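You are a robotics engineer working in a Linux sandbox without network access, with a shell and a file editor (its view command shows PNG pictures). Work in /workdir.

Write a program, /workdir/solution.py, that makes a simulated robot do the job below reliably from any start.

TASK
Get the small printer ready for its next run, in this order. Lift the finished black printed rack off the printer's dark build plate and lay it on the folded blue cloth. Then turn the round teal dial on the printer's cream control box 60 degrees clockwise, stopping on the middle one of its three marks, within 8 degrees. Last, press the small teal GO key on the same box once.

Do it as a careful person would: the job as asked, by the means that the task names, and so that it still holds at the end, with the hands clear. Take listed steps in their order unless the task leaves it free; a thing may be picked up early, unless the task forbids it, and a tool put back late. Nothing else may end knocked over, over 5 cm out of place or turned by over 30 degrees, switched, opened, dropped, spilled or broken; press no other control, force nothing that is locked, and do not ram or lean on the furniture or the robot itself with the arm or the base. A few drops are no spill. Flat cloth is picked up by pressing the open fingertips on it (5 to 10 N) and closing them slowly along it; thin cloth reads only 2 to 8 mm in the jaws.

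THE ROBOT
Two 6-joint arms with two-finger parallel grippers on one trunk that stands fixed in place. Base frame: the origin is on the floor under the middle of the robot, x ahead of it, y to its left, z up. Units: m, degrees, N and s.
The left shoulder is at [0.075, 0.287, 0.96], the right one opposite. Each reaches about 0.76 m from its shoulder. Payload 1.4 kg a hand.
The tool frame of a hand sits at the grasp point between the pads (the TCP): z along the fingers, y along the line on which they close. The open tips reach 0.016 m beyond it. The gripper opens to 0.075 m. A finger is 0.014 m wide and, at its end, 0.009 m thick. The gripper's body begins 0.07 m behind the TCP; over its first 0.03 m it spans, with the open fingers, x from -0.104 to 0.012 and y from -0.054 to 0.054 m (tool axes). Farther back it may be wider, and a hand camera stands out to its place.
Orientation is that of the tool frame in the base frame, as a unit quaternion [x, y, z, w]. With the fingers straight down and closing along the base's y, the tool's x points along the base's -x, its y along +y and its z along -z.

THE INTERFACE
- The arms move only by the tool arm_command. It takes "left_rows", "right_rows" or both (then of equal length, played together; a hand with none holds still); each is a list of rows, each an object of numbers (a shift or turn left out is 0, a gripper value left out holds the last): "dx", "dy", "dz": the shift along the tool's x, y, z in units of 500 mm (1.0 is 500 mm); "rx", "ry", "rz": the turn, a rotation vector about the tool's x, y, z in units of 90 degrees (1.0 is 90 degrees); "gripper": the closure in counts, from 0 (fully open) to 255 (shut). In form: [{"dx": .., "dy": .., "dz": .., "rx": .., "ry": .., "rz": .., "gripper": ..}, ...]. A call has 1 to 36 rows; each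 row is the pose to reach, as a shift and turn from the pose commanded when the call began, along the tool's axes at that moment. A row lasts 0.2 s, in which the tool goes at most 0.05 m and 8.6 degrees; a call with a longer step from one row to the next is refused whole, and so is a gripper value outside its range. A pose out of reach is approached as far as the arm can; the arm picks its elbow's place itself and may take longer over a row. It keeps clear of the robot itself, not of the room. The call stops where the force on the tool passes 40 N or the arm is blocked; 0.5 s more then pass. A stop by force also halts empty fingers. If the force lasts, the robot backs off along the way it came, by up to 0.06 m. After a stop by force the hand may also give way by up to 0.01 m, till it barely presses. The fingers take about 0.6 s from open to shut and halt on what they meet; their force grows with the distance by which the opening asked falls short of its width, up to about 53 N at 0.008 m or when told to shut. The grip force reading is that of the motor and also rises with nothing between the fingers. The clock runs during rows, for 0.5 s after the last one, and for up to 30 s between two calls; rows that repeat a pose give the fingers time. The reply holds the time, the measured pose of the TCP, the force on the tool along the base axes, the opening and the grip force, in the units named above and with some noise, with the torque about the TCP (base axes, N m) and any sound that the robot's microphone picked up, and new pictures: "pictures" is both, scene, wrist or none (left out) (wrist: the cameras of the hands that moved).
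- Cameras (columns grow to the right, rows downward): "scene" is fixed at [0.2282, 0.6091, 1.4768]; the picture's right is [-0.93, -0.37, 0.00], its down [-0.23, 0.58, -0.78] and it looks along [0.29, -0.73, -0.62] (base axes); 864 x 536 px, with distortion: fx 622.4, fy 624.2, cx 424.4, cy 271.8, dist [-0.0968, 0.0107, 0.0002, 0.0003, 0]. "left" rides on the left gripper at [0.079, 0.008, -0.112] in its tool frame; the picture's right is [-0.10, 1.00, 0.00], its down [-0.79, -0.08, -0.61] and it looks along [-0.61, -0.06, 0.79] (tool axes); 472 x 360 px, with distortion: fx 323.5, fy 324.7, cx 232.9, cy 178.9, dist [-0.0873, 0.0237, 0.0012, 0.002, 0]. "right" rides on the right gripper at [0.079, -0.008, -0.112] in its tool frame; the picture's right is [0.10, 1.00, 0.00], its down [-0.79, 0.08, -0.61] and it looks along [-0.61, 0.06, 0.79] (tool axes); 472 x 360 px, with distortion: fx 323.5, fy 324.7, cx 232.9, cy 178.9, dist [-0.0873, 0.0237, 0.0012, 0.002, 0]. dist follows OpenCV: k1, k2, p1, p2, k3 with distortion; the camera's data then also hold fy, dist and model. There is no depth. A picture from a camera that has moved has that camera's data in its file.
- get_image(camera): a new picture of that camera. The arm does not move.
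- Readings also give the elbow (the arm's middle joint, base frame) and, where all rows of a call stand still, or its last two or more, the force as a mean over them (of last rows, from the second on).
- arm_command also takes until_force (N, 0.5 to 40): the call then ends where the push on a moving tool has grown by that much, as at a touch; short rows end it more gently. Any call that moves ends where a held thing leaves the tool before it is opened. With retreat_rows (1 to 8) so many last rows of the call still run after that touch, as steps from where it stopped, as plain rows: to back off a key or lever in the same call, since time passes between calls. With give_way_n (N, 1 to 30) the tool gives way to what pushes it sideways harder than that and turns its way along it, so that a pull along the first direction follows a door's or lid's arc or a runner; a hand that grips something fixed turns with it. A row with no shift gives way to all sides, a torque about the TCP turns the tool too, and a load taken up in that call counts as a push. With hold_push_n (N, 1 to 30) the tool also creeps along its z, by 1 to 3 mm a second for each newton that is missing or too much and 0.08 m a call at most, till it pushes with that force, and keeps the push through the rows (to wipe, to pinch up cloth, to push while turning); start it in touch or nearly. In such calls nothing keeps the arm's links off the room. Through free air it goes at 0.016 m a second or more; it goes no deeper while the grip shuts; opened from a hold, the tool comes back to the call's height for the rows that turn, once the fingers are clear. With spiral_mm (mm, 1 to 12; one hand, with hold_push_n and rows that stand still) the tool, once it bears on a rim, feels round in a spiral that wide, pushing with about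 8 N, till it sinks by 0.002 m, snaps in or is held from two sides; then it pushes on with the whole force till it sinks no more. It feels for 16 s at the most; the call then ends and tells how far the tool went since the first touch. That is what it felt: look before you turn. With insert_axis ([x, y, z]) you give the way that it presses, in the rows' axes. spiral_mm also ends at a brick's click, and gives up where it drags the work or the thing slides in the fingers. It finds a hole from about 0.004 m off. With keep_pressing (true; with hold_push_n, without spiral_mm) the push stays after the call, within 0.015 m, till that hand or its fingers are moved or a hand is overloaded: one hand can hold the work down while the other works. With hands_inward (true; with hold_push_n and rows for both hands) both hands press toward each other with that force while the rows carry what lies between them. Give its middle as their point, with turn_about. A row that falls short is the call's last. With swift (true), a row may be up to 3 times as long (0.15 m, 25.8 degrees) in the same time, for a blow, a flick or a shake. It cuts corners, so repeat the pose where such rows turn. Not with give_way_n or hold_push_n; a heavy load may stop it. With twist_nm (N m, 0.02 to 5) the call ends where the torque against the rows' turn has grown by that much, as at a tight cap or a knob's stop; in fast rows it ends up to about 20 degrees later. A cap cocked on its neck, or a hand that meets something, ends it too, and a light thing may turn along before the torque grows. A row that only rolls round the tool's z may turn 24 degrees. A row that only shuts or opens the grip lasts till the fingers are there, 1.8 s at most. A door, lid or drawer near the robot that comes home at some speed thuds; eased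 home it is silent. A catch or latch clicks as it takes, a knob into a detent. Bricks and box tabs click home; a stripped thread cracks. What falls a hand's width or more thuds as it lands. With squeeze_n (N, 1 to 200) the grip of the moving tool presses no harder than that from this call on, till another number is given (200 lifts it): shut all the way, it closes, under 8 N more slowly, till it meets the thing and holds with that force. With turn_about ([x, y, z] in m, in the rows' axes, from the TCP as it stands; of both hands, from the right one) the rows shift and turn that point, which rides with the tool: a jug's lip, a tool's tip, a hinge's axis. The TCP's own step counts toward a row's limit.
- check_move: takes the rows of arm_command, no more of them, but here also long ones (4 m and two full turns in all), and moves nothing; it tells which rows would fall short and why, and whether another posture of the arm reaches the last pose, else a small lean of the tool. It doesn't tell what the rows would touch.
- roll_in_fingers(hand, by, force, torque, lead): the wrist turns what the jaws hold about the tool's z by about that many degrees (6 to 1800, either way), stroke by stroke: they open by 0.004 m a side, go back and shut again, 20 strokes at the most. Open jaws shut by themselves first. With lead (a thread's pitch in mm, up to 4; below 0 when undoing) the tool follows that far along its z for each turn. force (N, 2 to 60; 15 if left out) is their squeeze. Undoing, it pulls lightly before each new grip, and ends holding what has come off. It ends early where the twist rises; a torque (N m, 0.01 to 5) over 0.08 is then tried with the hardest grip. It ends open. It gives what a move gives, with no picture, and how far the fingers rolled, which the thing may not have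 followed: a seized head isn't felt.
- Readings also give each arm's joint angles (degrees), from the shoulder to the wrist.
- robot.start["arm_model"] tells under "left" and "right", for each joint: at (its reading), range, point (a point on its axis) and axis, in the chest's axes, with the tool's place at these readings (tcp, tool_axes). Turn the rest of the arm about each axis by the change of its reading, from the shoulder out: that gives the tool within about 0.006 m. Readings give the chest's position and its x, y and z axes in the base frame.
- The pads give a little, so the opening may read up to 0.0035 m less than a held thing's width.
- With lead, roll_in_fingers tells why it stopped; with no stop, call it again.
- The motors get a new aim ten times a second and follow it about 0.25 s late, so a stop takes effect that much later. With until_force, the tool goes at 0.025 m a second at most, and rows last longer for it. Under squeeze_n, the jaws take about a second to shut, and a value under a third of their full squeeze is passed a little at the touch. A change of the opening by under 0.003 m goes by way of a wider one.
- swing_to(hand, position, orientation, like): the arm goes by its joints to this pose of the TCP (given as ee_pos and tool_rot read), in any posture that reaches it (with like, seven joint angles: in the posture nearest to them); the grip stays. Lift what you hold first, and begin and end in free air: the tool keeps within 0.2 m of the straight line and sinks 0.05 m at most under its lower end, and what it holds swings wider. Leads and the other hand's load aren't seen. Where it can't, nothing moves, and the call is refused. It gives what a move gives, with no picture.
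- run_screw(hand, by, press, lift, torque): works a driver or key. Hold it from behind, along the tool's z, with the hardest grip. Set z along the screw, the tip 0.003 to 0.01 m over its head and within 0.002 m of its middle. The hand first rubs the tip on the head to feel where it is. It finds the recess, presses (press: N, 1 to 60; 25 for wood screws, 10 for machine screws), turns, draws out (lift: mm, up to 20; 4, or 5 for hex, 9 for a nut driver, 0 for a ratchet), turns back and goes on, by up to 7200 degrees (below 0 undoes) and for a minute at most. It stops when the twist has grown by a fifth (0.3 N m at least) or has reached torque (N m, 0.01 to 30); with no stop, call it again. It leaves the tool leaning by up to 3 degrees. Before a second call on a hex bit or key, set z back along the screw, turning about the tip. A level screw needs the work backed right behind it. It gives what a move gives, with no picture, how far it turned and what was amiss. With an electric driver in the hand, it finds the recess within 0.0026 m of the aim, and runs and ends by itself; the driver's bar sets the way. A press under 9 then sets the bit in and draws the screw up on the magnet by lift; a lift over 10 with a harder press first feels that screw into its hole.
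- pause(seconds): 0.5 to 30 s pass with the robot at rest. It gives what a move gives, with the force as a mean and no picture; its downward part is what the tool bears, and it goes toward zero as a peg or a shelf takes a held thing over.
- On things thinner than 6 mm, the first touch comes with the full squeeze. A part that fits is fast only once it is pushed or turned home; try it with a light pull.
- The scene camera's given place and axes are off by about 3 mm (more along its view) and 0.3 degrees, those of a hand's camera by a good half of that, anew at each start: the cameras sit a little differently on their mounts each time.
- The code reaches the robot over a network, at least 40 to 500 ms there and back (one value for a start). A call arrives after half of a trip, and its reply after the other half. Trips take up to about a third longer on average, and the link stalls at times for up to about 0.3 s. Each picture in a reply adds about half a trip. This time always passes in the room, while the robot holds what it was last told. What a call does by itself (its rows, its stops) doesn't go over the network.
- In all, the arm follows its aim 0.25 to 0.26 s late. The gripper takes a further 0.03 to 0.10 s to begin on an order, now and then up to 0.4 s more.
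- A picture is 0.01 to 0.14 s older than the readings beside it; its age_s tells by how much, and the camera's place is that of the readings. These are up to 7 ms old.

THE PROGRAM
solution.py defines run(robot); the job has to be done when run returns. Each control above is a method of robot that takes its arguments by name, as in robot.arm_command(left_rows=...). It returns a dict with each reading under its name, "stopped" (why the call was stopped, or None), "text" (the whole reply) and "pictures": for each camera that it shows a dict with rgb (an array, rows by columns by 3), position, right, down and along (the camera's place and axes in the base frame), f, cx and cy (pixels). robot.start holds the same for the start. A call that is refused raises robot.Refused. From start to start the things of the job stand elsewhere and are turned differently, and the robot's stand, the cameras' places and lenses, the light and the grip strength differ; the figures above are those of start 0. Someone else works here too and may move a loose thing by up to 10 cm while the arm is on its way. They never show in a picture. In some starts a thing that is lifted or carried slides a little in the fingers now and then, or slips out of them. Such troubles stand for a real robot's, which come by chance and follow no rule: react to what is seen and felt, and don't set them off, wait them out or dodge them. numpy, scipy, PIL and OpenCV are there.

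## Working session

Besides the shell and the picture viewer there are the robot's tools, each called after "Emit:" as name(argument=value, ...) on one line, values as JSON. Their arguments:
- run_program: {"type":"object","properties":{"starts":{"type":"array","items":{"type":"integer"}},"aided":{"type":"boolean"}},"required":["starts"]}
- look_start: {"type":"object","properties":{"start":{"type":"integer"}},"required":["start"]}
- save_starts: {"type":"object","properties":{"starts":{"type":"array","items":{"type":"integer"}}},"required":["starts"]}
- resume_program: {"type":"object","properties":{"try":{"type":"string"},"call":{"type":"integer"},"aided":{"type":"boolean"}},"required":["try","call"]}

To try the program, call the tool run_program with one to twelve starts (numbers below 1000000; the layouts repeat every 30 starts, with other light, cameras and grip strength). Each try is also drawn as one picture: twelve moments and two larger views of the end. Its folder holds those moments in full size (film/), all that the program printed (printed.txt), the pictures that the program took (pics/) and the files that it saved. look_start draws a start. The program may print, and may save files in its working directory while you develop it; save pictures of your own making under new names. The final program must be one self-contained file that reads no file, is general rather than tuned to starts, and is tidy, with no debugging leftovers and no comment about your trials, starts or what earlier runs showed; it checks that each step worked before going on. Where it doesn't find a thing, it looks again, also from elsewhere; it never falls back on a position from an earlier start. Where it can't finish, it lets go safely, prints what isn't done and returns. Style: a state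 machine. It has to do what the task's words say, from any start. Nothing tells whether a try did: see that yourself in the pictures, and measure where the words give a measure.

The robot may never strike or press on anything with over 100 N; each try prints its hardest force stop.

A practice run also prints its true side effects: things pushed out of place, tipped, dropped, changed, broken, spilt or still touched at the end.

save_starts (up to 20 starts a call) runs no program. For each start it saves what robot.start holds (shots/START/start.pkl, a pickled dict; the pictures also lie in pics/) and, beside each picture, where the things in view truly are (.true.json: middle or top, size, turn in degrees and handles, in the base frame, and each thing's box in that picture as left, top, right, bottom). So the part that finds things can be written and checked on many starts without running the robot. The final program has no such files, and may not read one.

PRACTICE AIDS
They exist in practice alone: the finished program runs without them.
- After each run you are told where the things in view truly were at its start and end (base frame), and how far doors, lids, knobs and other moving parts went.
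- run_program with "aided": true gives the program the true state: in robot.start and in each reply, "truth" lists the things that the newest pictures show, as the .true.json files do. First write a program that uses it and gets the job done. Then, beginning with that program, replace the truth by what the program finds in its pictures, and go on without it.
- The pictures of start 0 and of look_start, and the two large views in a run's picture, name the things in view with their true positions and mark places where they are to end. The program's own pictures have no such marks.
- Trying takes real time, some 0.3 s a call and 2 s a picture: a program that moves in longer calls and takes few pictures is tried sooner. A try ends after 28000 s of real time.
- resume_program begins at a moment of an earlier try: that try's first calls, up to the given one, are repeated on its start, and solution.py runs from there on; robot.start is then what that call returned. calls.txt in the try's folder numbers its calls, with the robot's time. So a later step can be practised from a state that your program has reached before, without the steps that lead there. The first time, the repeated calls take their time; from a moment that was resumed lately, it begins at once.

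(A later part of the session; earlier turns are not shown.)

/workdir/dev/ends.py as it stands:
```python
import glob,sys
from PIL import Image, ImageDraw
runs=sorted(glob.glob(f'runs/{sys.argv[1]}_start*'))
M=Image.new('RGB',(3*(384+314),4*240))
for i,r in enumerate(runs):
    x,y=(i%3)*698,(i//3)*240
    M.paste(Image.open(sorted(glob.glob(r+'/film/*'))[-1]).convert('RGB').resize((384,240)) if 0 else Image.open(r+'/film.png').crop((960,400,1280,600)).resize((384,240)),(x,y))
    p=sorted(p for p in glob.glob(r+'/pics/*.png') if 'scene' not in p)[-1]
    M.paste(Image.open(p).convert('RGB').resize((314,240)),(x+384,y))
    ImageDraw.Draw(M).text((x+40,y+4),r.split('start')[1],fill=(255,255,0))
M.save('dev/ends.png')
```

View /workdir/dev/ends.png

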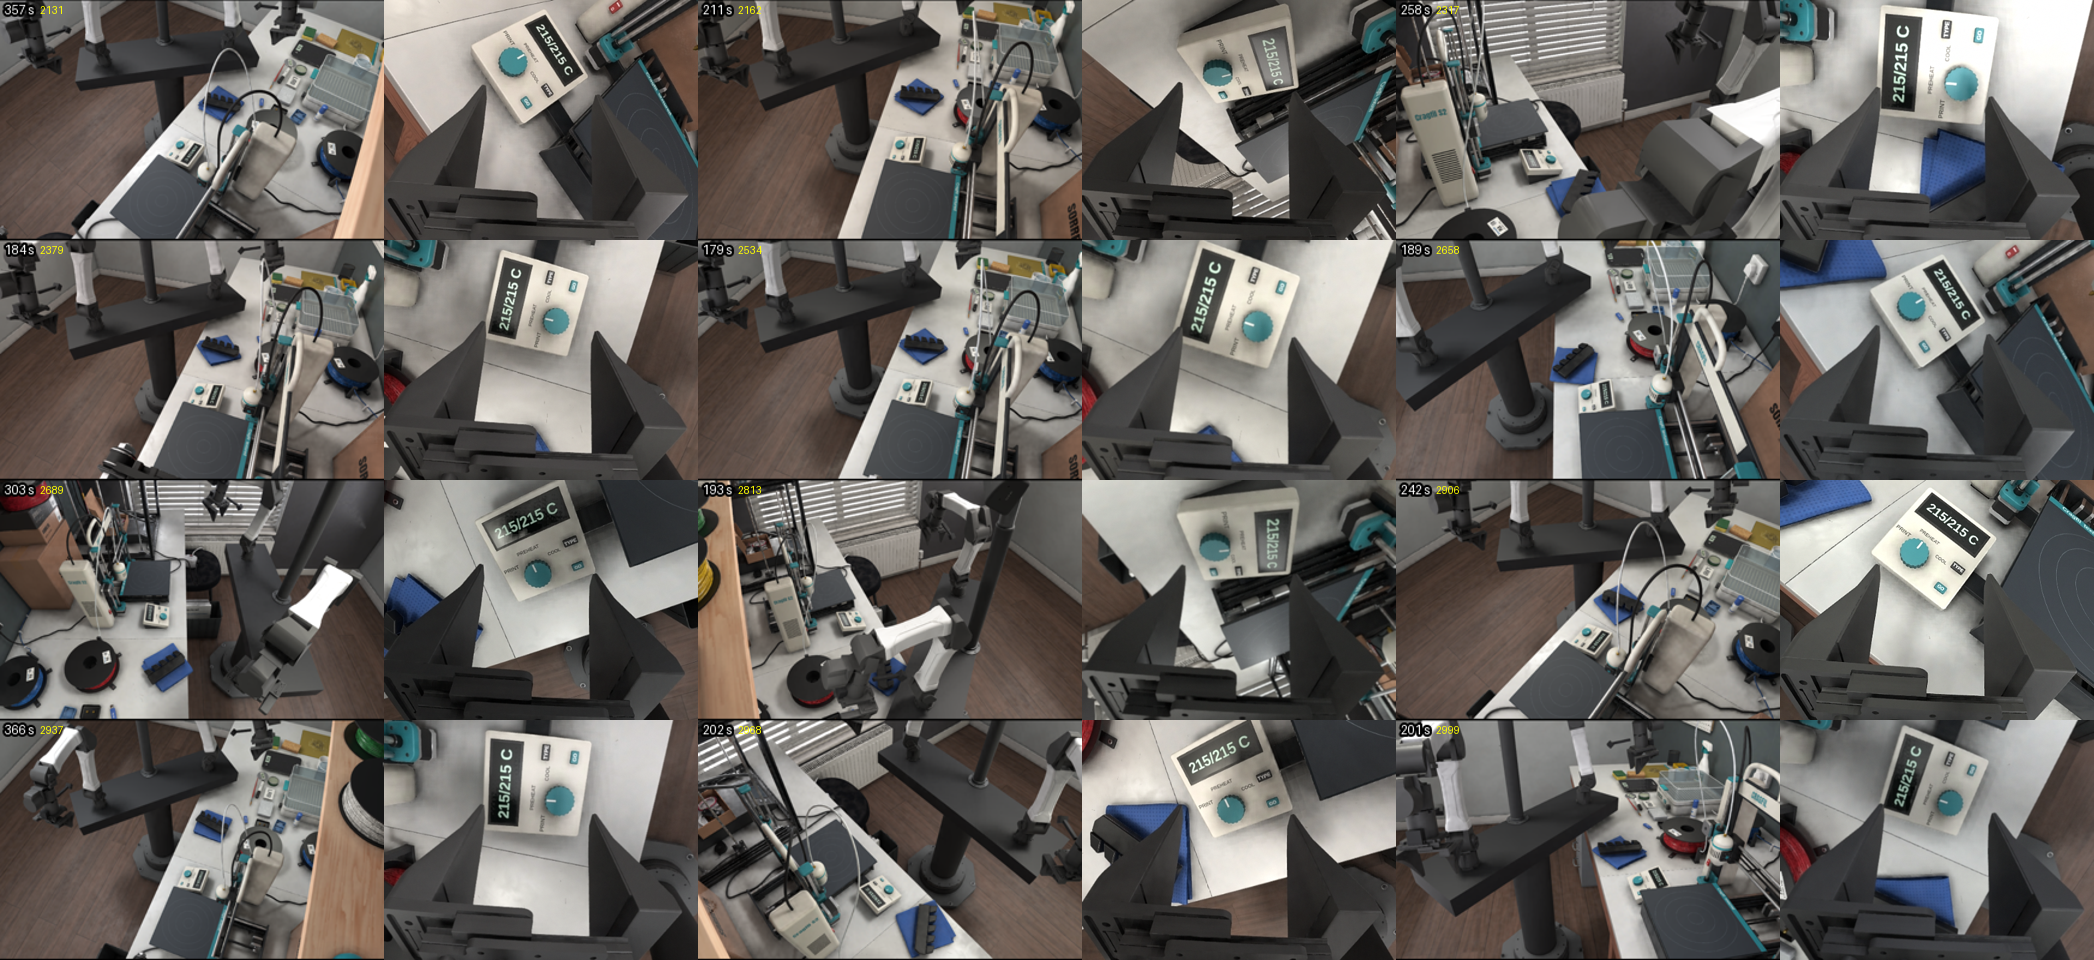

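View /workdir/dev/m060b.png

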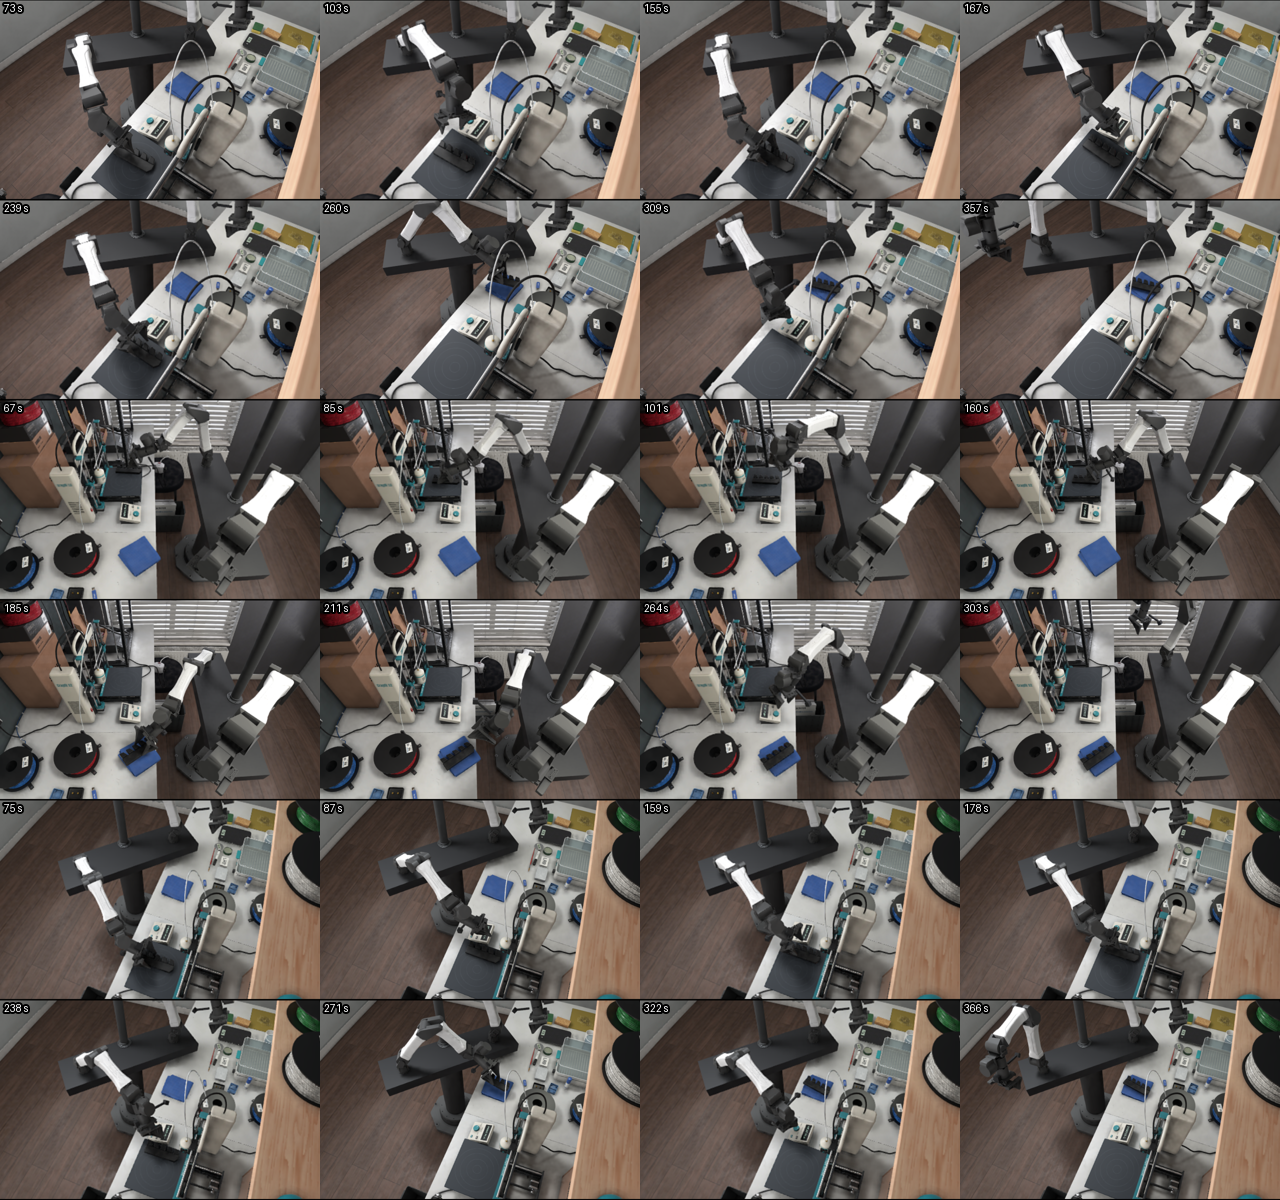

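Emit:
run_program(starts=[2100,2193,2224,2255,2286,2348,2410,2441,2472], aided=false)

```text
start 2100: the program ran to its end; ended at 226 s after 136 calls; force stops 0; side effects: none; picture: runs/061_start2100/film.png
truly, at the start (base frame, m): printed tool rack middle [0.755, -0.063, 0.86], turned 45.0 degrees; folded cleaning cloth middle [0.454, 0.126, 0.77], turned -104.0 degrees; small printer dial middle [0.57, 0.017, 0.803], turned to 0.0 degrees (shut 0.0, open 120.0); go key middle [0.597, -0.023, 0.794], slid to -0.0 (shut 0.0, open 0.002); small printer type key middle [0.62, -0.003, 0.805], slid to -0.0 (shut 0.0, open 0.002); usb stick middle [0.403, 0.424, 0.764], turned -25.0 degrees; small printer feed tube middle [0.691, 0.158, 1.117]
truly, at the end (base frame, m): printed tool rack middle [0.465, 0.13, 0.79], turned 30.0 degrees; folded cleaning cloth middle [0.454, 0.126, 0.77], turned -104.0 degrees; small printer dial middle [0.57, 0.017, 0.803], turned to 59.2 degrees (shut 0.0, open 120.0); go key middle [0.597, -0.023, 0.794], slid to -0.0 (shut 0.0, open 0.002); art brush middle [0.246, 0.571, 0.765], turned -43.0 degrees; marker pen middle [0.251, 0.605, 0.769], turned -48.0 degrees; printed enclosure middle [0.385, 0.555, 0.771], turned -45.0 degrees; usb stick middle [0.403, 0.424, 0.764], turned -25.0 degrees; printed plaque middle [0.302, 0.634, 0.767], turned -45.0 degrees; filler tin lid middle [0.164, 0.681, 0.762], turned -20.0 degrees; brass nozzle middle [0.454, 0.475, 0.769], turned -45.0 degrees; dryer dial middle [0.404, 0.634, 0.784], turned to 0.0 degrees (shut 0.0, open 120.0); filler tin middle [0.233, 0.707, 0.771], turned -45.0 degrees; dryer start key middle [0.365, 0.683, 0.786], slid to -0.0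 (shut 0.0, open 0.002); nozzle dish middle [0.463, 0.485, 0.767], turned 45.0 degrees; brass nozzle middle [0.471, 0.492, 0.769], turned -45.0 degrees
truly, parts that move: small printer dial turns from 0 (shut) to 120 (open) degrees: 0 at the start, 0 to 59.4 on the way, 59.2 at the end; go key slides from 0 (shut) to 2 (open) mm: -0 at the start, -0 to 2 on the way, -0 at the end; small printer type key slides from 0 (shut) to 2 (open) mm: -0 at the start, -0 to -0 on the way, -0 at the end; dryer dial turns from 0 (shut) to 120 (open) degrees: 0 at the start, 0 to 0 on the way, 0 at the end; dryer start key slides from 0 (shut) to 2 (open) mm: -0 at the start, -0 to -0 on the way, -0 at the end; small printer head slides from -15 (shut) to 210 (open) mm: 0 at the start, 0 to 0 on the way, 0 at the end; small printer bed slides from 0 (shut) to 170 (open) mm: 0 at the start, 0 to 0.1 on the way, 0.1 at the end; small printer beam slides from -80 (shut) to 80 (open) mm: 0 at the start, 0 to 0 on the way, 0 at the end
pick_rack: the rack is no longer where it was
The printer is ready.

start 2193: the program ran to its end; ended at 172 s after 102 calls; force stops 0; side effects: none; picture: runs/061_start2193/film.png
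truly, at the start (base frame, m): printed tool rack middle [0.684, -0.063, 0.86], turned 45.0 degrees; folded cleaning cloth middle [0.317, 0.23, 0.77], turned -46.0 degrees; small printer dial middle [0.499, 0.017, 0.803], turned to 0.0 degrees (shut 0.0, open 120.0); go key middle [0.527, -0.023, 0.794], slid to -0.0 (shut 0.0, open 0.002); small printer feed tube middle [0.62, 0.157, 1.117]; small printer type key middle [0.549, -0.004, 0.805], slid to -0.0 (shut 0.0, open 0.002); usb stick middle [0.332, 0.424, 0.764], turned -25.0 degrees; crimson pla spool middle [0.52, 0.378, 0.81], turned -25.0 degrees; small printer head middle [0.717, 0.073, 0.984], slid to 0.0 (shut -0.015, open 0.21); small printer head cable middle [0.697, 0.137, 1.186]; nozzle dish middle [0.392, 0.484, 0.767], turned 45.0 degrees
truly, at the end (base frame, m): printed tool rack middle [0.326, 0.234, 0.79], turned 91.0 degrees; folded cleaning cloth middle [0.317, 0.23, 0.77], turned -46.0 degrees; small printer dial middle [0.499, 0.017, 0.803], turned to 58.9 degrees (shut 0.0, open 120.0); go key middle [0.527, -0.023, 0.794], slid to -0.0 (shut 0.0, open 0.002); usb stick middle [0.332, 0.424, 0.764], turned -25.0 degrees; art brush middle [0.175, 0.571, 0.765], turned -43.0 degrees; printed enclosure middle [0.315, 0.555, 0.771], turned -45.0 degrees; marker pen middle [0.18, 0.605, 0.769], turned -48.0 degrees; nozzle dish middle [0.392, 0.484, 0.767], turned 45.0 degrees; printed plaque middle [0.231, 0.634, 0.767], turned -45.0 degrees; dryer dial middle [0.334, 0.634, 0.784], turned to 0.0 degrees (shut 0.0, open 120.0); printed sensor case middle [0.438, 0.559, 0.768], turned -54.0 degrees; filler tin middle [0.163, 0.707, 0.771], turned -45.0 degrees; filler tin lid middle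 [0.094, 0.681, 0.762], turned -20.0 degrees; crimson pla spool middle [0.52, 0.378, 0.81], turned -25.0 degrees; dryer lid middle [0.372, 0.782, 0.884], turned to -0.0 degrees (shut 0.0, open 95.0)
truly, parts that move: small printer dial turns from 0 (shut) to 120 (open) degrees: 0 at the start, 0 to 59 on the way, 58.9 at the end; go key slides from 0 (shut) to 2 (open) mm: -0 at the start, -0 to 2 on the way, -0 at the end; small printer type key slides from 0 (shut) to 2 (open) mm: -0 at the start, -0 to -0 on the way, -0 at the end; small printer head slides from -15 (shut) to 210 (open) mm: 0 at the start, 0 to 0 on the way, 0 at the end; dryer dial turns from 0 (shut) to 120 (open) degrees: 0 at the start, 0 to 0 on the way, 0 at the end; dryer lid turns from 0 (shut) to 95 (open) degrees: -0 at the start, -0 to -0 on the way, -0 at the end; small printer bed slides from 0 (shut) to 170 (open) mm: 0 at the start, 0 to 0 on the way, 0 at the end; small printer beam slides from -80 (shut) to 80 (open) mm: 0 at the start, 0 to 0 on the way, 0 at the end
The printer is ready.

start 2224: the program ran to its end; ended at 205 s after 110 calls; force stops 0; side effects: none; picture: runs/061_start2224/film.png
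truly, at the start (base frame, m): printed tool rack middle [0.755, -0.134, 0.86], turned 45.0 degrees; folded cleaning cloth middle [0.404, 0.096, 0.77], turned -49.0 degrees; small printer dial middle [0.57, -0.053, 0.803], turned to 0.0 degrees (shut 0.0, open 120.0); go key middle [0.597, -0.094, 0.794], slid to -0.0 (shut 0.0, open 0.002); usb stick middle [0.403, 0.354, 0.764], turned -25.0 degrees; brass nozzle middle [0.454, 0.405, 0.769], turned -45.0 degrees; printed enclosure middle [0.385, 0.485, 0.771], turned -45.0 degrees; nozzle dish middle [0.463, 0.414, 0.767], turned 45.0 degrees; art brush middle [0.246, 0.501, 0.765], turned -43.0 degrees; brass nozzle middle [0.471, 0.422, 0.769], turned -45.0 degrees; marker pen middle [0.251, 0.534, 0.769], turned -48.0 degrees; crimson pla spool middle [0.59, 0.308, 0.81], turned -25.0 degrees; printed plaque middle [0.302, 0.564, 0.767], turned -45.0 degrees; dryer dial middle [0.404, 0.563, 0.784], turned to 0.0 degrees (shut 0.0, open 120.0); printed sensor case middle [0.509, 0.488, 0.768], turned -54.0 degrees; dryer start key middle [0.365, 0.612, 0.786], slid to -0.0 (shut 0.0, open 0.002)
truly, at the end (base frame, m): printed tool rack middle [0.411, 0.102, 0.79], turned 76.0 degrees; folded cleaning cloth middle [0.404, 0.096, 0.77], turned -49.0 degrees; small printer dial middle [0.57, -0.053, 0.803], turned to 59.4 degrees (shut 0.0, open 120.0); go key middle [0.597, -0.094, 0.794], slid to -0.0 (shut 0.0, open 0.002); art brush middle [0.246, 0.501, 0.765], turned -43.0 degrees; marker pen middle [0.251, 0.534, 0.769], turned -48.0 degrees; printed plaque middle [0.302, 0.564, 0.767], turned -45.0 degrees; printed enclosure middle [0.385, 0.485, 0.771], turned -45.0 degrees; filler tin lid middle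 [0.165, 0.61, 0.762], turned -20.0 degrees; filler tin middle [0.233, 0.636, 0.771], turned -45.0 degrees; dryer start key middle [0.365, 0.612, 0.786], slid to -0.0 (shut 0.0, open 0.002); dryer dial middle [0.404, 0.563, 0.784], turned to 0.0 degrees (shut 0.0, open 120.0); bench scale tare button middle [0.109, 0.668, 0.779], slid to -0.0 (shut 0.0, open 0.002); usb stick middle [0.403, 0.354, 0.764], turned -25.0 degrees; brass nozzle middle [0.454, 0.405, 0.769], turned -45.0 degrees; nozzle dish middle [0.463, 0.414, 0.767], turned 45.0 degrees
truly, parts that move: small printer dial turns from 0 (shut) to 120 (open) degrees: 0 at the start, 0 to 59.5 on the way, 59.4 at the end; go key slides from 0 (shut) to 2 (open) mm: -0 at the start, -0 to 2 on the way, -0 at the end; dryer dial turns from 0 (shut) to 120 (open) degrees: 0 at the start, 0 to 0 on the way, 0 at the end; dryer start key slides from 0 (shut) to 2 (open) mm: -0 at the start, -0 to -0 on the way, -0 at the end; bench scale tare button slides from 0 (shut) to 2 (open) mm: -0 at the start, -0 to -0 on the way, -0 at the end; small printer type key slides from 0 (shut) to 2 (open) mm: -0 at the start, -0 to -0 on the way, -0 at the end; small printer bed slides from 0 (shut) to 170 (open) mm: 0 at the start, 0 to 0 on the way, 0 at the end; small printer head slides from -15 (shut) to 210 (open) mm: 0 at the start, 0 to 0 on the way, 0 at the end
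The printer is ready.

start 2255: the program ran to its end; ended at 207 s after 124 calls; force stops 0; side effects: none; picture: runs/061_start2255/film.png
truly, at the start (base frame, m): printed tool rack middle [0.71, -0.1, 0.86], turned -38.0 degrees; folded cleaning cloth middle [0.399, 0.171, 0.77], turned -178.0 degrees; small printer dial middle [0.57, 0.017, 0.803], turned to 0.0 degrees (shut 0.0, open 120.0); go key middle [0.597, -0.023, 0.794], slid to -0.0 (shut 0.0, open 0.002); usb stick middle [0.403, 0.424, 0.764], turned -25.0 degrees; small printer feed tube middle [0.691, 0.158, 1.117]; small printer type key middle [0.62, -0.003, 0.805], slid to -0.0 (shut 0.0, open 0.002); crimson pla spool middle [0.59, 0.379, 0.81], turned -25.0 degrees; brass nozzle middle [0.454, 0.475, 0.769], turned -45.0 degrees
truly, at the end (base frame, m): printed tool rack middle [0.414, 0.173, 0.79], turned 43.0 degrees; folded cleaning cloth middle [0.399, 0.171, 0.77], turned -178.0 degrees; small printer dial middle [0.57, 0.017, 0.803], turned to 59.8 degrees (shut 0.0, open 120.0); go key middle [0.597, -0.023, 0.794], slid to -0.0 (shut 0.0, open 0.002); art brush middle [0.246, 0.571, 0.765], turned -43.0 degrees; marker pen middle [0.251, 0.605, 0.769], turned -48.0 degrees; printed enclosure middle [0.385, 0.555, 0.771], turned -45.0 degrees; usb stick middle [0.403, 0.424, 0.764], turned -25.0 degrees; printed plaque middle [0.302, 0.634, 0.767], turned -45.0 degrees; brass nozzle middle [0.454, 0.475, 0.769], turned -45.0 degrees; filler tin lid middle [0.164, 0.681, 0.762], turned -20.0 degrees; dryer dial middle [0.404, 0.634, 0.784], turned to 0.0 degrees (shut 0.0, open 120.0); nozzle dish middle [0.463, 0.485, 0.767], turned 45.0 degrees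; filler tin middle [0.233, 0.707, 0.771], turned -45.0 degrees; bench scale tare button middle [0.109, 0.738, 0.779], slid to -0.0 (shut 0.0, open 0.002); printed sensor case middle [0.509, 0.559, 0.768], turned -54.0 degrees
truly, parts that move: small printer dial turns from 0 (shut) to 120 (open) degrees: 0 at the start, 0 to 59.8 on the way, 59.8 at the end; go key slides from 0 (shut) to 2 (open) mm: -0 at the start, -0 to 2 on the way, -0 at the end; small printer type key slides from 0 (shut) to 2 (open) mm: -0 at the start, -0 to -0 on the way, -0 at the end; dryer dial turns from 0 (shut) to 120 (open) degrees: 0 at the start, 0 to 0 on the way, 0 at the end; bench scale tare button slides from 0 (shut) to 2 (open) mm: -0 at the start, -0 to -0 on the way, -0 at the end; small printer bed slides from 0 (shut) to 170 (open) mm: 0 at the start, 0 to 0 on the way, 0 at the end; small printer head slides from -15 (shut) to 210 (open) mm: 0 at the start, 0 to 0 on the way, 0 at the end; small printer beam slides from -80 (shut) to 80 (open) mm: 0 at the start, 0 to 0 on the way, 0 at the end
The printer is ready.

start 2286: the program ran to its end; ended at 218 s after 113 calls; force stops 0; side effects: none; picture: runs/061_start2286/film.png
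truly, at the start (base frame, m): printed tool rack middle [0.7, -0.168, 0.86], turned 132.0 degrees; folded cleaning cloth middle [0.412, 0.069, 0.77], turned 126.0 degrees; small printer dial middle [0.57, -0.053, 0.803], turned to 0.0 degrees (shut 0.0, open 120.0); go key middle [0.597, -0.094, 0.794], slid to -0.0 (shut 0.0, open 0.002); usb stick middle [0.403, 0.354, 0.764], turned -25.0 degrees; small printer type key middle [0.62, -0.074, 0.805], slid to -0.0 (shut 0.0, open 0.002); small printer feed tube middle [0.691, 0.087, 1.117]; crimson pla spool middle [0.59, 0.308, 0.81], turned -25.0 degrees; brass nozzle middle [0.454, 0.405, 0.769], turned -45.0 degrees
truly, at the end (base frame, m): printed tool rack middle [0.435, 0.064, 0.79], turned -114.0 degrees; folded cleaning cloth middle [0.412, 0.07, 0.77], turned 126.0 degrees; small printer dial middle [0.57, -0.053, 0.803], turned to 59.1 degrees (shut 0.0, open 120.0); go key middle [0.597, -0.094, 0.794], slid to -0.0 (shut 0.0, open 0.002); art brush middle [0.246, 0.501, 0.765], turned -43.0 degrees; marker pen middle [0.251, 0.534, 0.769], turned -48.0 degrees; printed plaque middle [0.302, 0.564, 0.767], turned -45.0 degrees; printed enclosure middle [0.385, 0.485, 0.771], turned -45.0 degrees; filler tin lid middle [0.165, 0.61, 0.762], turned -20.0 degrees; filler tin middle [0.233, 0.636, 0.771], turned -45.0 degrees; dryer dial middle [0.404, 0.563, 0.784], turned to 0.0 degrees (shut 0.0, open 120.0); dryer start key middle [0.365, 0.612, 0.786], slid to -0.0 (shut 0.0, open 0.002); usb stick middle [0.403, 0.354, 0.764], turned -25.0 degrees; brass nozzle middle [0.454, 0.405, 0.769], turned -45.0 degrees; bench scale tare button middle [0.109, 0.668, 0.779], slid to -0.0 (shut 0.0, open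 0.002); nozzle dish middle [0.463, 0.414, 0.767], turned 45.0 degrees
truly, parts that move: small printer dial turns from 0 (shut) to 120 (open) degrees: 0 at the start, 0 to 59.1 on the way, 59.1 at the end; go key slides from 0 (shut) to 2 (open) mm: -0 at the start, -0 to 2 on the way, -0 at the end; small printer type key slides from 0 (shut) to 2 (open) mm: -0 at the start, -0 to -0 on the way, -0 at the end; dryer dial turns from 0 (shut) to 120 (open) degrees: 0 at the start, 0 to 0 on the way, 0 at the end; dryer start key slides from 0 (shut) to 2 (open) mm: -0 at the start, -0 to -0 on the way, -0 at the end; bench scale tare button slides from 0 (shut) to 2 (open) mm: -0 at the start, -0 to -0 on the way, -0 at the end; small printer head slides from -15 (shut) to 210 (open) mm: 0 at the start, 0 to 0 on the way, 0 at the end; small printer bed slides from 0 (shut) to 170 (open) mm: 0 at the start, 0 to 0 on the way, 0 at the end
The printer is ready.

start 2348: the program ran to its end; ended at 198 s after 115 calls; force stops 0; side effects: none; picture: runs/061_start2348/film.png
truly, at the start (base frame, m): printed tool rack middle [0.688, -0.208, 0.86], turned 139.0 degrees; folded cleaning cloth middle [0.395, 0.039, 0.77], turned 76.0 degrees; small printer dial middle [0.535, -0.089, 0.803], turned to 0.0 degrees (shut 0.0, open 120.0); go key middle [0.562, -0.129, 0.794], slid to -0.0 (shut 0.0, open 0.002); usb stick middle [0.368, 0.318, 0.764], turned -25.0 degrees; brass nozzle middle [0.418, 0.369, 0.769], turned -45.0 degrees; printed enclosure middle [0.35, 0.449, 0.771], turned -45.0 degrees; nozzle dish middle [0.428, 0.378, 0.767], turned 45.0 degrees; brass nozzle middle [0.435, 0.386, 0.769], turned -45.0 degrees; art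 brush middle [0.211, 0.465, 0.765], turned -43.0 degrees; crimson pla spool middle [0.555, 0.272, 0.81], turned -25.0 degrees; marker pen middle [0.215, 0.499, 0.769], turned -48.0 degrees; dryer dial middle [0.369, 0.528, 0.784], turned to 0.0 degrees (shut 0.0, open 120.0); printed sensor case middle [0.474, 0.453, 0.768], turned -54.0 degrees; printed plaque middle [0.266, 0.528, 0.767], turned -45.0 degrees; dryer start key middle [0.329, 0.577, 0.786], slid to -0.0 (shut 0.0, open 0.002)
truly, at the end (base frame, m): printed tool rack middle [0.398, 0.043, 0.79], turned -154.0 degrees; folded cleaning cloth middle [0.395, 0.039, 0.77], turned 76.0 degrees; small printer dial middle [0.535, -0.089, 0.803], turned to 59.9 degrees (shut 0.0, open 120.0); go key middle [0.562, -0.129, 0.794], slid to -0.0 (shut 0.0, open 0.002); marker pen middle [0.215, 0.499, 0.769], turned -48.0 degrees; art brush middle [0.211, 0.465, 0.765], turned -43.0 degrees; printed plaque middle [0.266, 0.528, 0.767], turned -45.0 degrees; printed enclosure middle [0.35, 0.449, 0.771], turned -45.0 degrees; dryer start key middle [0.329, 0.577, 0.786], slid to -0.0 (shut 0.0, open 0.002); filler tin middle [0.198, 0.601, 0.771], turned -45.0 degrees; dryer dial middle [0.369, 0.528, 0.784], turned to 0.0 degrees (shut 0.0, open 120.0); filler tin lid middle [0.129, 0.575, 0.762], turned -20.0 degrees; dryer lid middle [0.407, 0.676, 0.884], turned to -0.0 degrees (shut 0.0, open 95.0); usb stick middle [0.368, 0.318, 0.764], turned -25.0 degrees; brass nozzle middle [0.418, 0.369, 0.769], turned -45.0 degrees; brass nozzle middle [0.435, 0.386, 0.769], turned -45.0 degrees
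truly, parts that move: small printer dial turns from 0 (shut) to 120 (open) degrees: 0 at the start, 0 to 59.9 on the way, 59.9 at the end; go key slides from 0 (shut) to 2 (open) mm: -0 at the start, -0 to 2 on the way, -0 at the end; dryer dial turns from 0 (shut) to 120 (open) degrees: 0 at the start, 0 to 0 on the way, 0 at the end; dryer start key slides from 0 (shut) to 2 (open) mm: -0 at the start, -0 to -0 on the way, -0 at the end; dryer lid turns from 0 (shut) to 95 (open) degrees: -0 at the start, -0 to -0 on the way, -0 at the end; small printer type key slides from 0 (shut) to 2 (open) mm: -0 at the start, -0 to -0 on the way, -0 at the end; small printer head slides from -15 (shut) to 210 (open) mm: 0 at the start, 0 to 0 on the way, 0 at the end; small printer power switch turns from -12 (shut) to 12 (open) degrees: 12 at the start, 12 to 12 on the way, 12 at the end
The printer is ready.

start 2410: the program ran to its end; ended at 193 s after 109 calls; force stops 0; side effects: none; picture: runs/061_start2410/film.png
truly, at the start (base frame, m): printed tool rack middle [0.684, -0.134, 0.86], turned 45.0 degrees; folded cleaning cloth middle [0.373, 0.081, 0.77], turned 88.0 degrees; small printer dial middle [0.499, -0.053, 0.803], turned to 0.0 degrees (shut 0.0, open 120.0); go key middle [0.527, -0.094, 0.794], slid to -0.0 (shut 0.0, open 0.002); usb stick middle [0.332, 0.354, 0.764], turned -25.0 degrees; brass nozzle middle [0.383, 0.404, 0.769], turned -45.0 degrees; nozzle dish middle [0.392, 0.414, 0.767], turned 45.0 degrees; brass nozzle middle [0.4, 0.421, 0.769], turned -45.0 degrees; crimson pla spool middle [0.52, 0.308, 0.81], turned -25.0 degrees; printed enclosure middle [0.315, 0.484, 0.771], turned -45.0 degrees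; small printer spool turntable middle [0.52, 0.308, 0.778], turned to -0.0 degrees (shut 0.0, open 360.0); small printer type key middle [0.549, -0.074, 0.805], slid to -0.0 (shut 0.0, open 0.002); printed sensor case middle [0.438, 0.488, 0.768], turned -54.0 degrees; dryer dial middle [0.334, 0.563, 0.784], turned to 0.0 degrees (shut 0.0, open 120.0); glue stick middle [0.463, 0.569, 0.808], turned -45.0 degrees; small printer feed tube middle [0.62, 0.087, 1.117]
truly, at the end (base frame, m): printed tool rack middle [0.375, 0.089, 0.79], turned 29.0 degrees; folded cleaning cloth middle [0.373, 0.081, 0.77], turned 88.0 degrees; small printer dial middle [0.499, -0.053, 0.803], turned to 58.9 degrees (shut 0.0, open 120.0); go key middle [0.527, -0.094, 0.794], slid to -0.0 (shut 0.0, open 0.002); printed enclosure middle [0.315, 0.484, 0.771], turned -45.0 degrees; dryer dial middle [0.334, 0.563, 0.784], turned to 0.0 degrees (shut 0.0, open 120.0); usb stick middle [0.332, 0.354, 0.764], turned -25.0 degrees; brass nozzle middle [0.383, 0.404, 0.769], turned -45.0 degrees; brass nozzle middle [0.4, 0.421, 0.769], turned -45.0 degrees; nozzle dish middle [0.392, 0.414, 0.767], turned 45.0 degrees; printed sensor case middle [0.438, 0.488, 0.768], turned -54.0 degrees; glue stick middle [0.463, 0.569, 0.808], turned -45.0 degrees; filament dryer middle [0.378, 0.717, 0.796], turned -45.0 degrees; crimson pla spool middle [0.52, 0.308, 0.81], turned -25.0 degrees; small printer spool turntable middle [0.52, 0.308, 0.778], turned to -0.0 degrees (shut 0.0, open 360.0)
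truly, parts that move: small printer dial turns from 0 (shut) to 120 (open) degrees: 0 at the start, 0 to 59 on the way, 58.9 at the end; go key slides from 0 (shut) to 2 (open) mm: -0 at the start, -0 to 2 on the way, -0 at the end; small printer spool turntable turns from 0 (shut) to 360 (open) degrees: -0 at the start, -0 to -0 on the way, -0 at the end; small printer type key slides from 0 (shut) to 2 (open) mm: -0 at the start, -0 to -0 on the way, -0 at the end; dryer dial turns from 0 (shut) to 120 (open) degrees: 0 at the start, 0 to 0 on the way, 0 at the end; small printer head slides from -15 (shut) to 210 (open) mm: 0 at the start, 0 to 0 on the way, 0 at the end; small printer bed slides from 0 (shut) to 170 (open) mm: 0 at the start, 0 to 0.1 on the way, 0.1 at the end; small printer power switch turns from -12 (shut) to 12 (open) degrees: 12 at the start, 12 to 12 on the way, 12 at the end
The printer is ready.

start 2441: the program ran to its end; ended at 228 s after 136 calls; force stops 0; side effects: none; picture: runs/061_start2441/film.png
truly, at the start (base frame, m): printed tool rack middle [0.719, -0.028, 0.86], turned 45.0 degrees; folded cleaning cloth middle [0.393, 0.221, 0.77], turned -43.0 degrees; small printer dial middle [0.535, 0.053, 0.803], turned to 0.0 degrees (shut 0.0, open 120.0); go key middle [0.562, 0.012, 0.794], slid to -0.0 (shut 0.0, open 0.002); small printer type key middle [0.585, 0.032, 0.805], slid to -0.0 (shut 0.0, open 0.002); small printer feed tube middle [0.655, 0.193, 1.117]; small printer bed middle [0.752, -0.035, 0.837], slid to 0.0 (shut 0.0, open 0.17); slate build plate middle [0.756, -0.037, 0.849], turned -45.0 degrees
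truly, at the end (base frame, m): printed tool rack middle [0.401, 0.223, 0.79], turned 60.0 degrees; folded cleaning cloth middle [0.393, 0.221, 0.77], turned -43.0 degrees; small printer dial middle [0.535, 0.053, 0.803], turned to 59.8 degrees (shut 0.0, open 120.0); go key middle [0.562, 0.012, 0.794], slid to -0.0 (shut 0.0, open 0.002); art brush middle [0.211, 0.607, 0.765], turned -43.0 degrees; usb stick middle [0.368, 0.46, 0.764], turned -25.0 degrees; printed enclosure middle [0.35, 0.59, 0.771], turned -45.0 degrees; marker pen middle [0.216, 0.64, 0.769], turned -48.0 degrees; brass nozzle middle [0.419, 0.511, 0.769], turned -45.0 degrees; printed plaque middle [0.267, 0.67, 0.767], turned -45.0 degrees; nozzle dish middle [0.428, 0.52, 0.767], turned 45.0 degrees; dryer dial middle [0.369, 0.669, 0.784], turned to 0.0 degrees (shut 0.0, open 120.0); dryer start key middle [0.33, 0.718, 0.786], slid to -0.0 (shut 0.0, open 0.002); filler tin lid middle [0.129, 0.716, 0.762], turned -20.0 degrees; filler tin middle [0.198, 0.742, 0.771], turned -45.0 degrees; printed sensor case middle [0.474, 0.594, 0.768], turned -54.0 degrees
truly, parts that move: small printer dial turns from 0 (shut) to 120 (open) degrees: 0 at the start, 0 to 59.8 on the way, 59.8 at the end; go key slides from 0 (shut) to 2 (open) mm: -0 at the start, -0 to 2 on the way, -0 at the end; small printer type key slides from 0 (shut) to 2 (open) mm: -0 at the start, -0 to -0 on the way, -0 at the end; small printer bed slides from 0 (shut) to 170 (open) mm: 0 at the start, 0 to 0.1 on the way, 0.1 at the end; dryer dial turns from 0 (shut) to 120 (open) degrees: 0 at the start, 0 to 0 on the way, 0 at the end; dryer start key slides from 0 (shut) to 2 (open) mm: -0 at the start, -0 to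 -0 on the way, -0 at the end; small printer head slides from -15 (shut) to 210 (open) mm: 0 at the start, 0 to 0 on the way, 0 at the end; small printer power switch turns from -12 (shut) to 12 (open) degrees: 12 at the start, 12 to 12 on the way, 12 at the end
pick_rack: the rack is no longer where it was
The printer is ready.

start 2472: the program ran to its end; ended at 184 s after 118 calls; force stops 0; side effects: none; picture: runs/061_start2472/film.png
truly, at the start (base frame, m): printed tool rack middle [0.755, -0.134, 0.86], turned 45.0 degrees; folded cleaning cloth middle [0.414, 0.069, 0.77], turned 82.0 degrees; small printer dial middle [0.57, -0.053, 0.803], turned to 0.0 degrees (shut 0.0, open 120.0); go key middle [0.597, -0.094, 0.794], slid to -0.0 (shut 0.0, open 0.002); usb stick middle [0.403, 0.354, 0.764], turned -25.0 degrees; printed enclosure middle [0.385, 0.485, 0.771], turned -45.0 degrees; nozzle dish middle [0.463, 0.414, 0.767], turned 45.0 degrees; art brush middle [0.246, 0.501, 0.765], turned -43.0 degrees; marker pen middle [0.251, 0.534, 0.769], turned -48.0 degrees; crimson pla spool middle [0.59, 0.308, 0.81], turned -25.0 degrees; printed plaque middle [0.302, 0.564, 0.767], turned -45.0 degrees; dryer dial middle [0.404, 0.563, 0.784], turned to 0.0 degrees (shut 0.0, open 120.0); printed sensor case middle [0.509, 0.488, 0.768], turned -54.0 degrees; dryer start key middle [0.365, 0.612, 0.786], slid to -0.0 (shut 0.0, open 0.002); glue stick middle [0.534, 0.569, 0.808], turned -45.0 degrees; small printer type key middle [0.62, -0.074, 0.805], slid to -0.0 (shut 0.0, open 0.002)
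truly, at the end (base frame, m): printed tool rack middle [0.415, 0.07, 0.79], turned 45.0 degrees; folded cleaning cloth middle [0.414, 0.069, 0.77], turned 82.0 degrees; small printer dial middle [0.57, -0.053, 0.803], turned to 59.5 degrees (shut 0.0, open 120.0); go key middle [0.597, -0.094, 0.794], slid to -0.0 (shut 0.0, open 0.002); art brush middle [0.246, 0.501, 0.765], turned -43.0 degrees; marker pen middle [0.251, 0.534, 0.769], turned -48.0 degrees; printed plaque middle [0.302, 0.564, 0.767], turned -45.0 degrees; printed enclosure middle [0.385, 0.485, 0.771], turned -45.0 degrees; filler tin lid middle [0.165, 0.61, 0.762], turned -20.0 degrees; filler tin middle [0.233, 0.636, 0.771], turned -45.0 degrees; dryer start key middle [0.365, 0.612, 0.786], slid to -0.0 (shut 0.0, open 0.002); dryer dial middle [0.404, 0.563, 0.784], turned to 0.0 degrees (shut 0.0, open 120.0); usb stick middle [0.403, 0.354, 0.764], turned -25.0 degrees; bench scale tare button middle [0.109, 0.668, 0.779], slid to -0.0 (shut 0.0, open 0.002); nozzle dish middle [0.463, 0.414, 0.767], turned 45.0 degrees; dryer lid middle [0.442, 0.712, 0.884], turned to -0.0 degrees (shut 0.0, open 95.0)
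truly, parts that move: small printer dial turns from 0 (shut) to 120 (open) degrees: 0 at the start, 0 to 59.5 on the way, 59.5 at the end; go key slides from 0 (shut) to 2 (open) mm: -0 at the start, -0 to 2 on the way, -0 at the end; dryer dial turns from 0 (shut) to 120 (open) degrees: 0 at the start, 0 to 0 on the way, 0 at the end; dryer start key slides from 0 (shut) to 2 (open) mm: -0 at the start, -0 to -0 on the way, -0 at the end; small printer type key slides from 0 (shut) to 2 (open) mm: -0 at the start, -0 to -0 on the way, -0 at the end; bench scale tare button slides from 0 (shut) to 2 (open) mm: -0 at the start, -0 to -0 on the way, -0 at the end; dryer lid turns from 0 (shut) to 95 (open) degrees: -0 at the start, -0 to -0 on the way, -0 at the end; small printer bed slides from 0 (shut) to 170 (open) mm: 0 at the start, 0 to 0 on the way, 0 at the end
The printer is ready.
```

```bash
cd /workdir && cmp solution.py dev/final_060.py && echo same && wc -l solution.py && python dev/ends.py 061
```

```text
same
1684 solution.py
```

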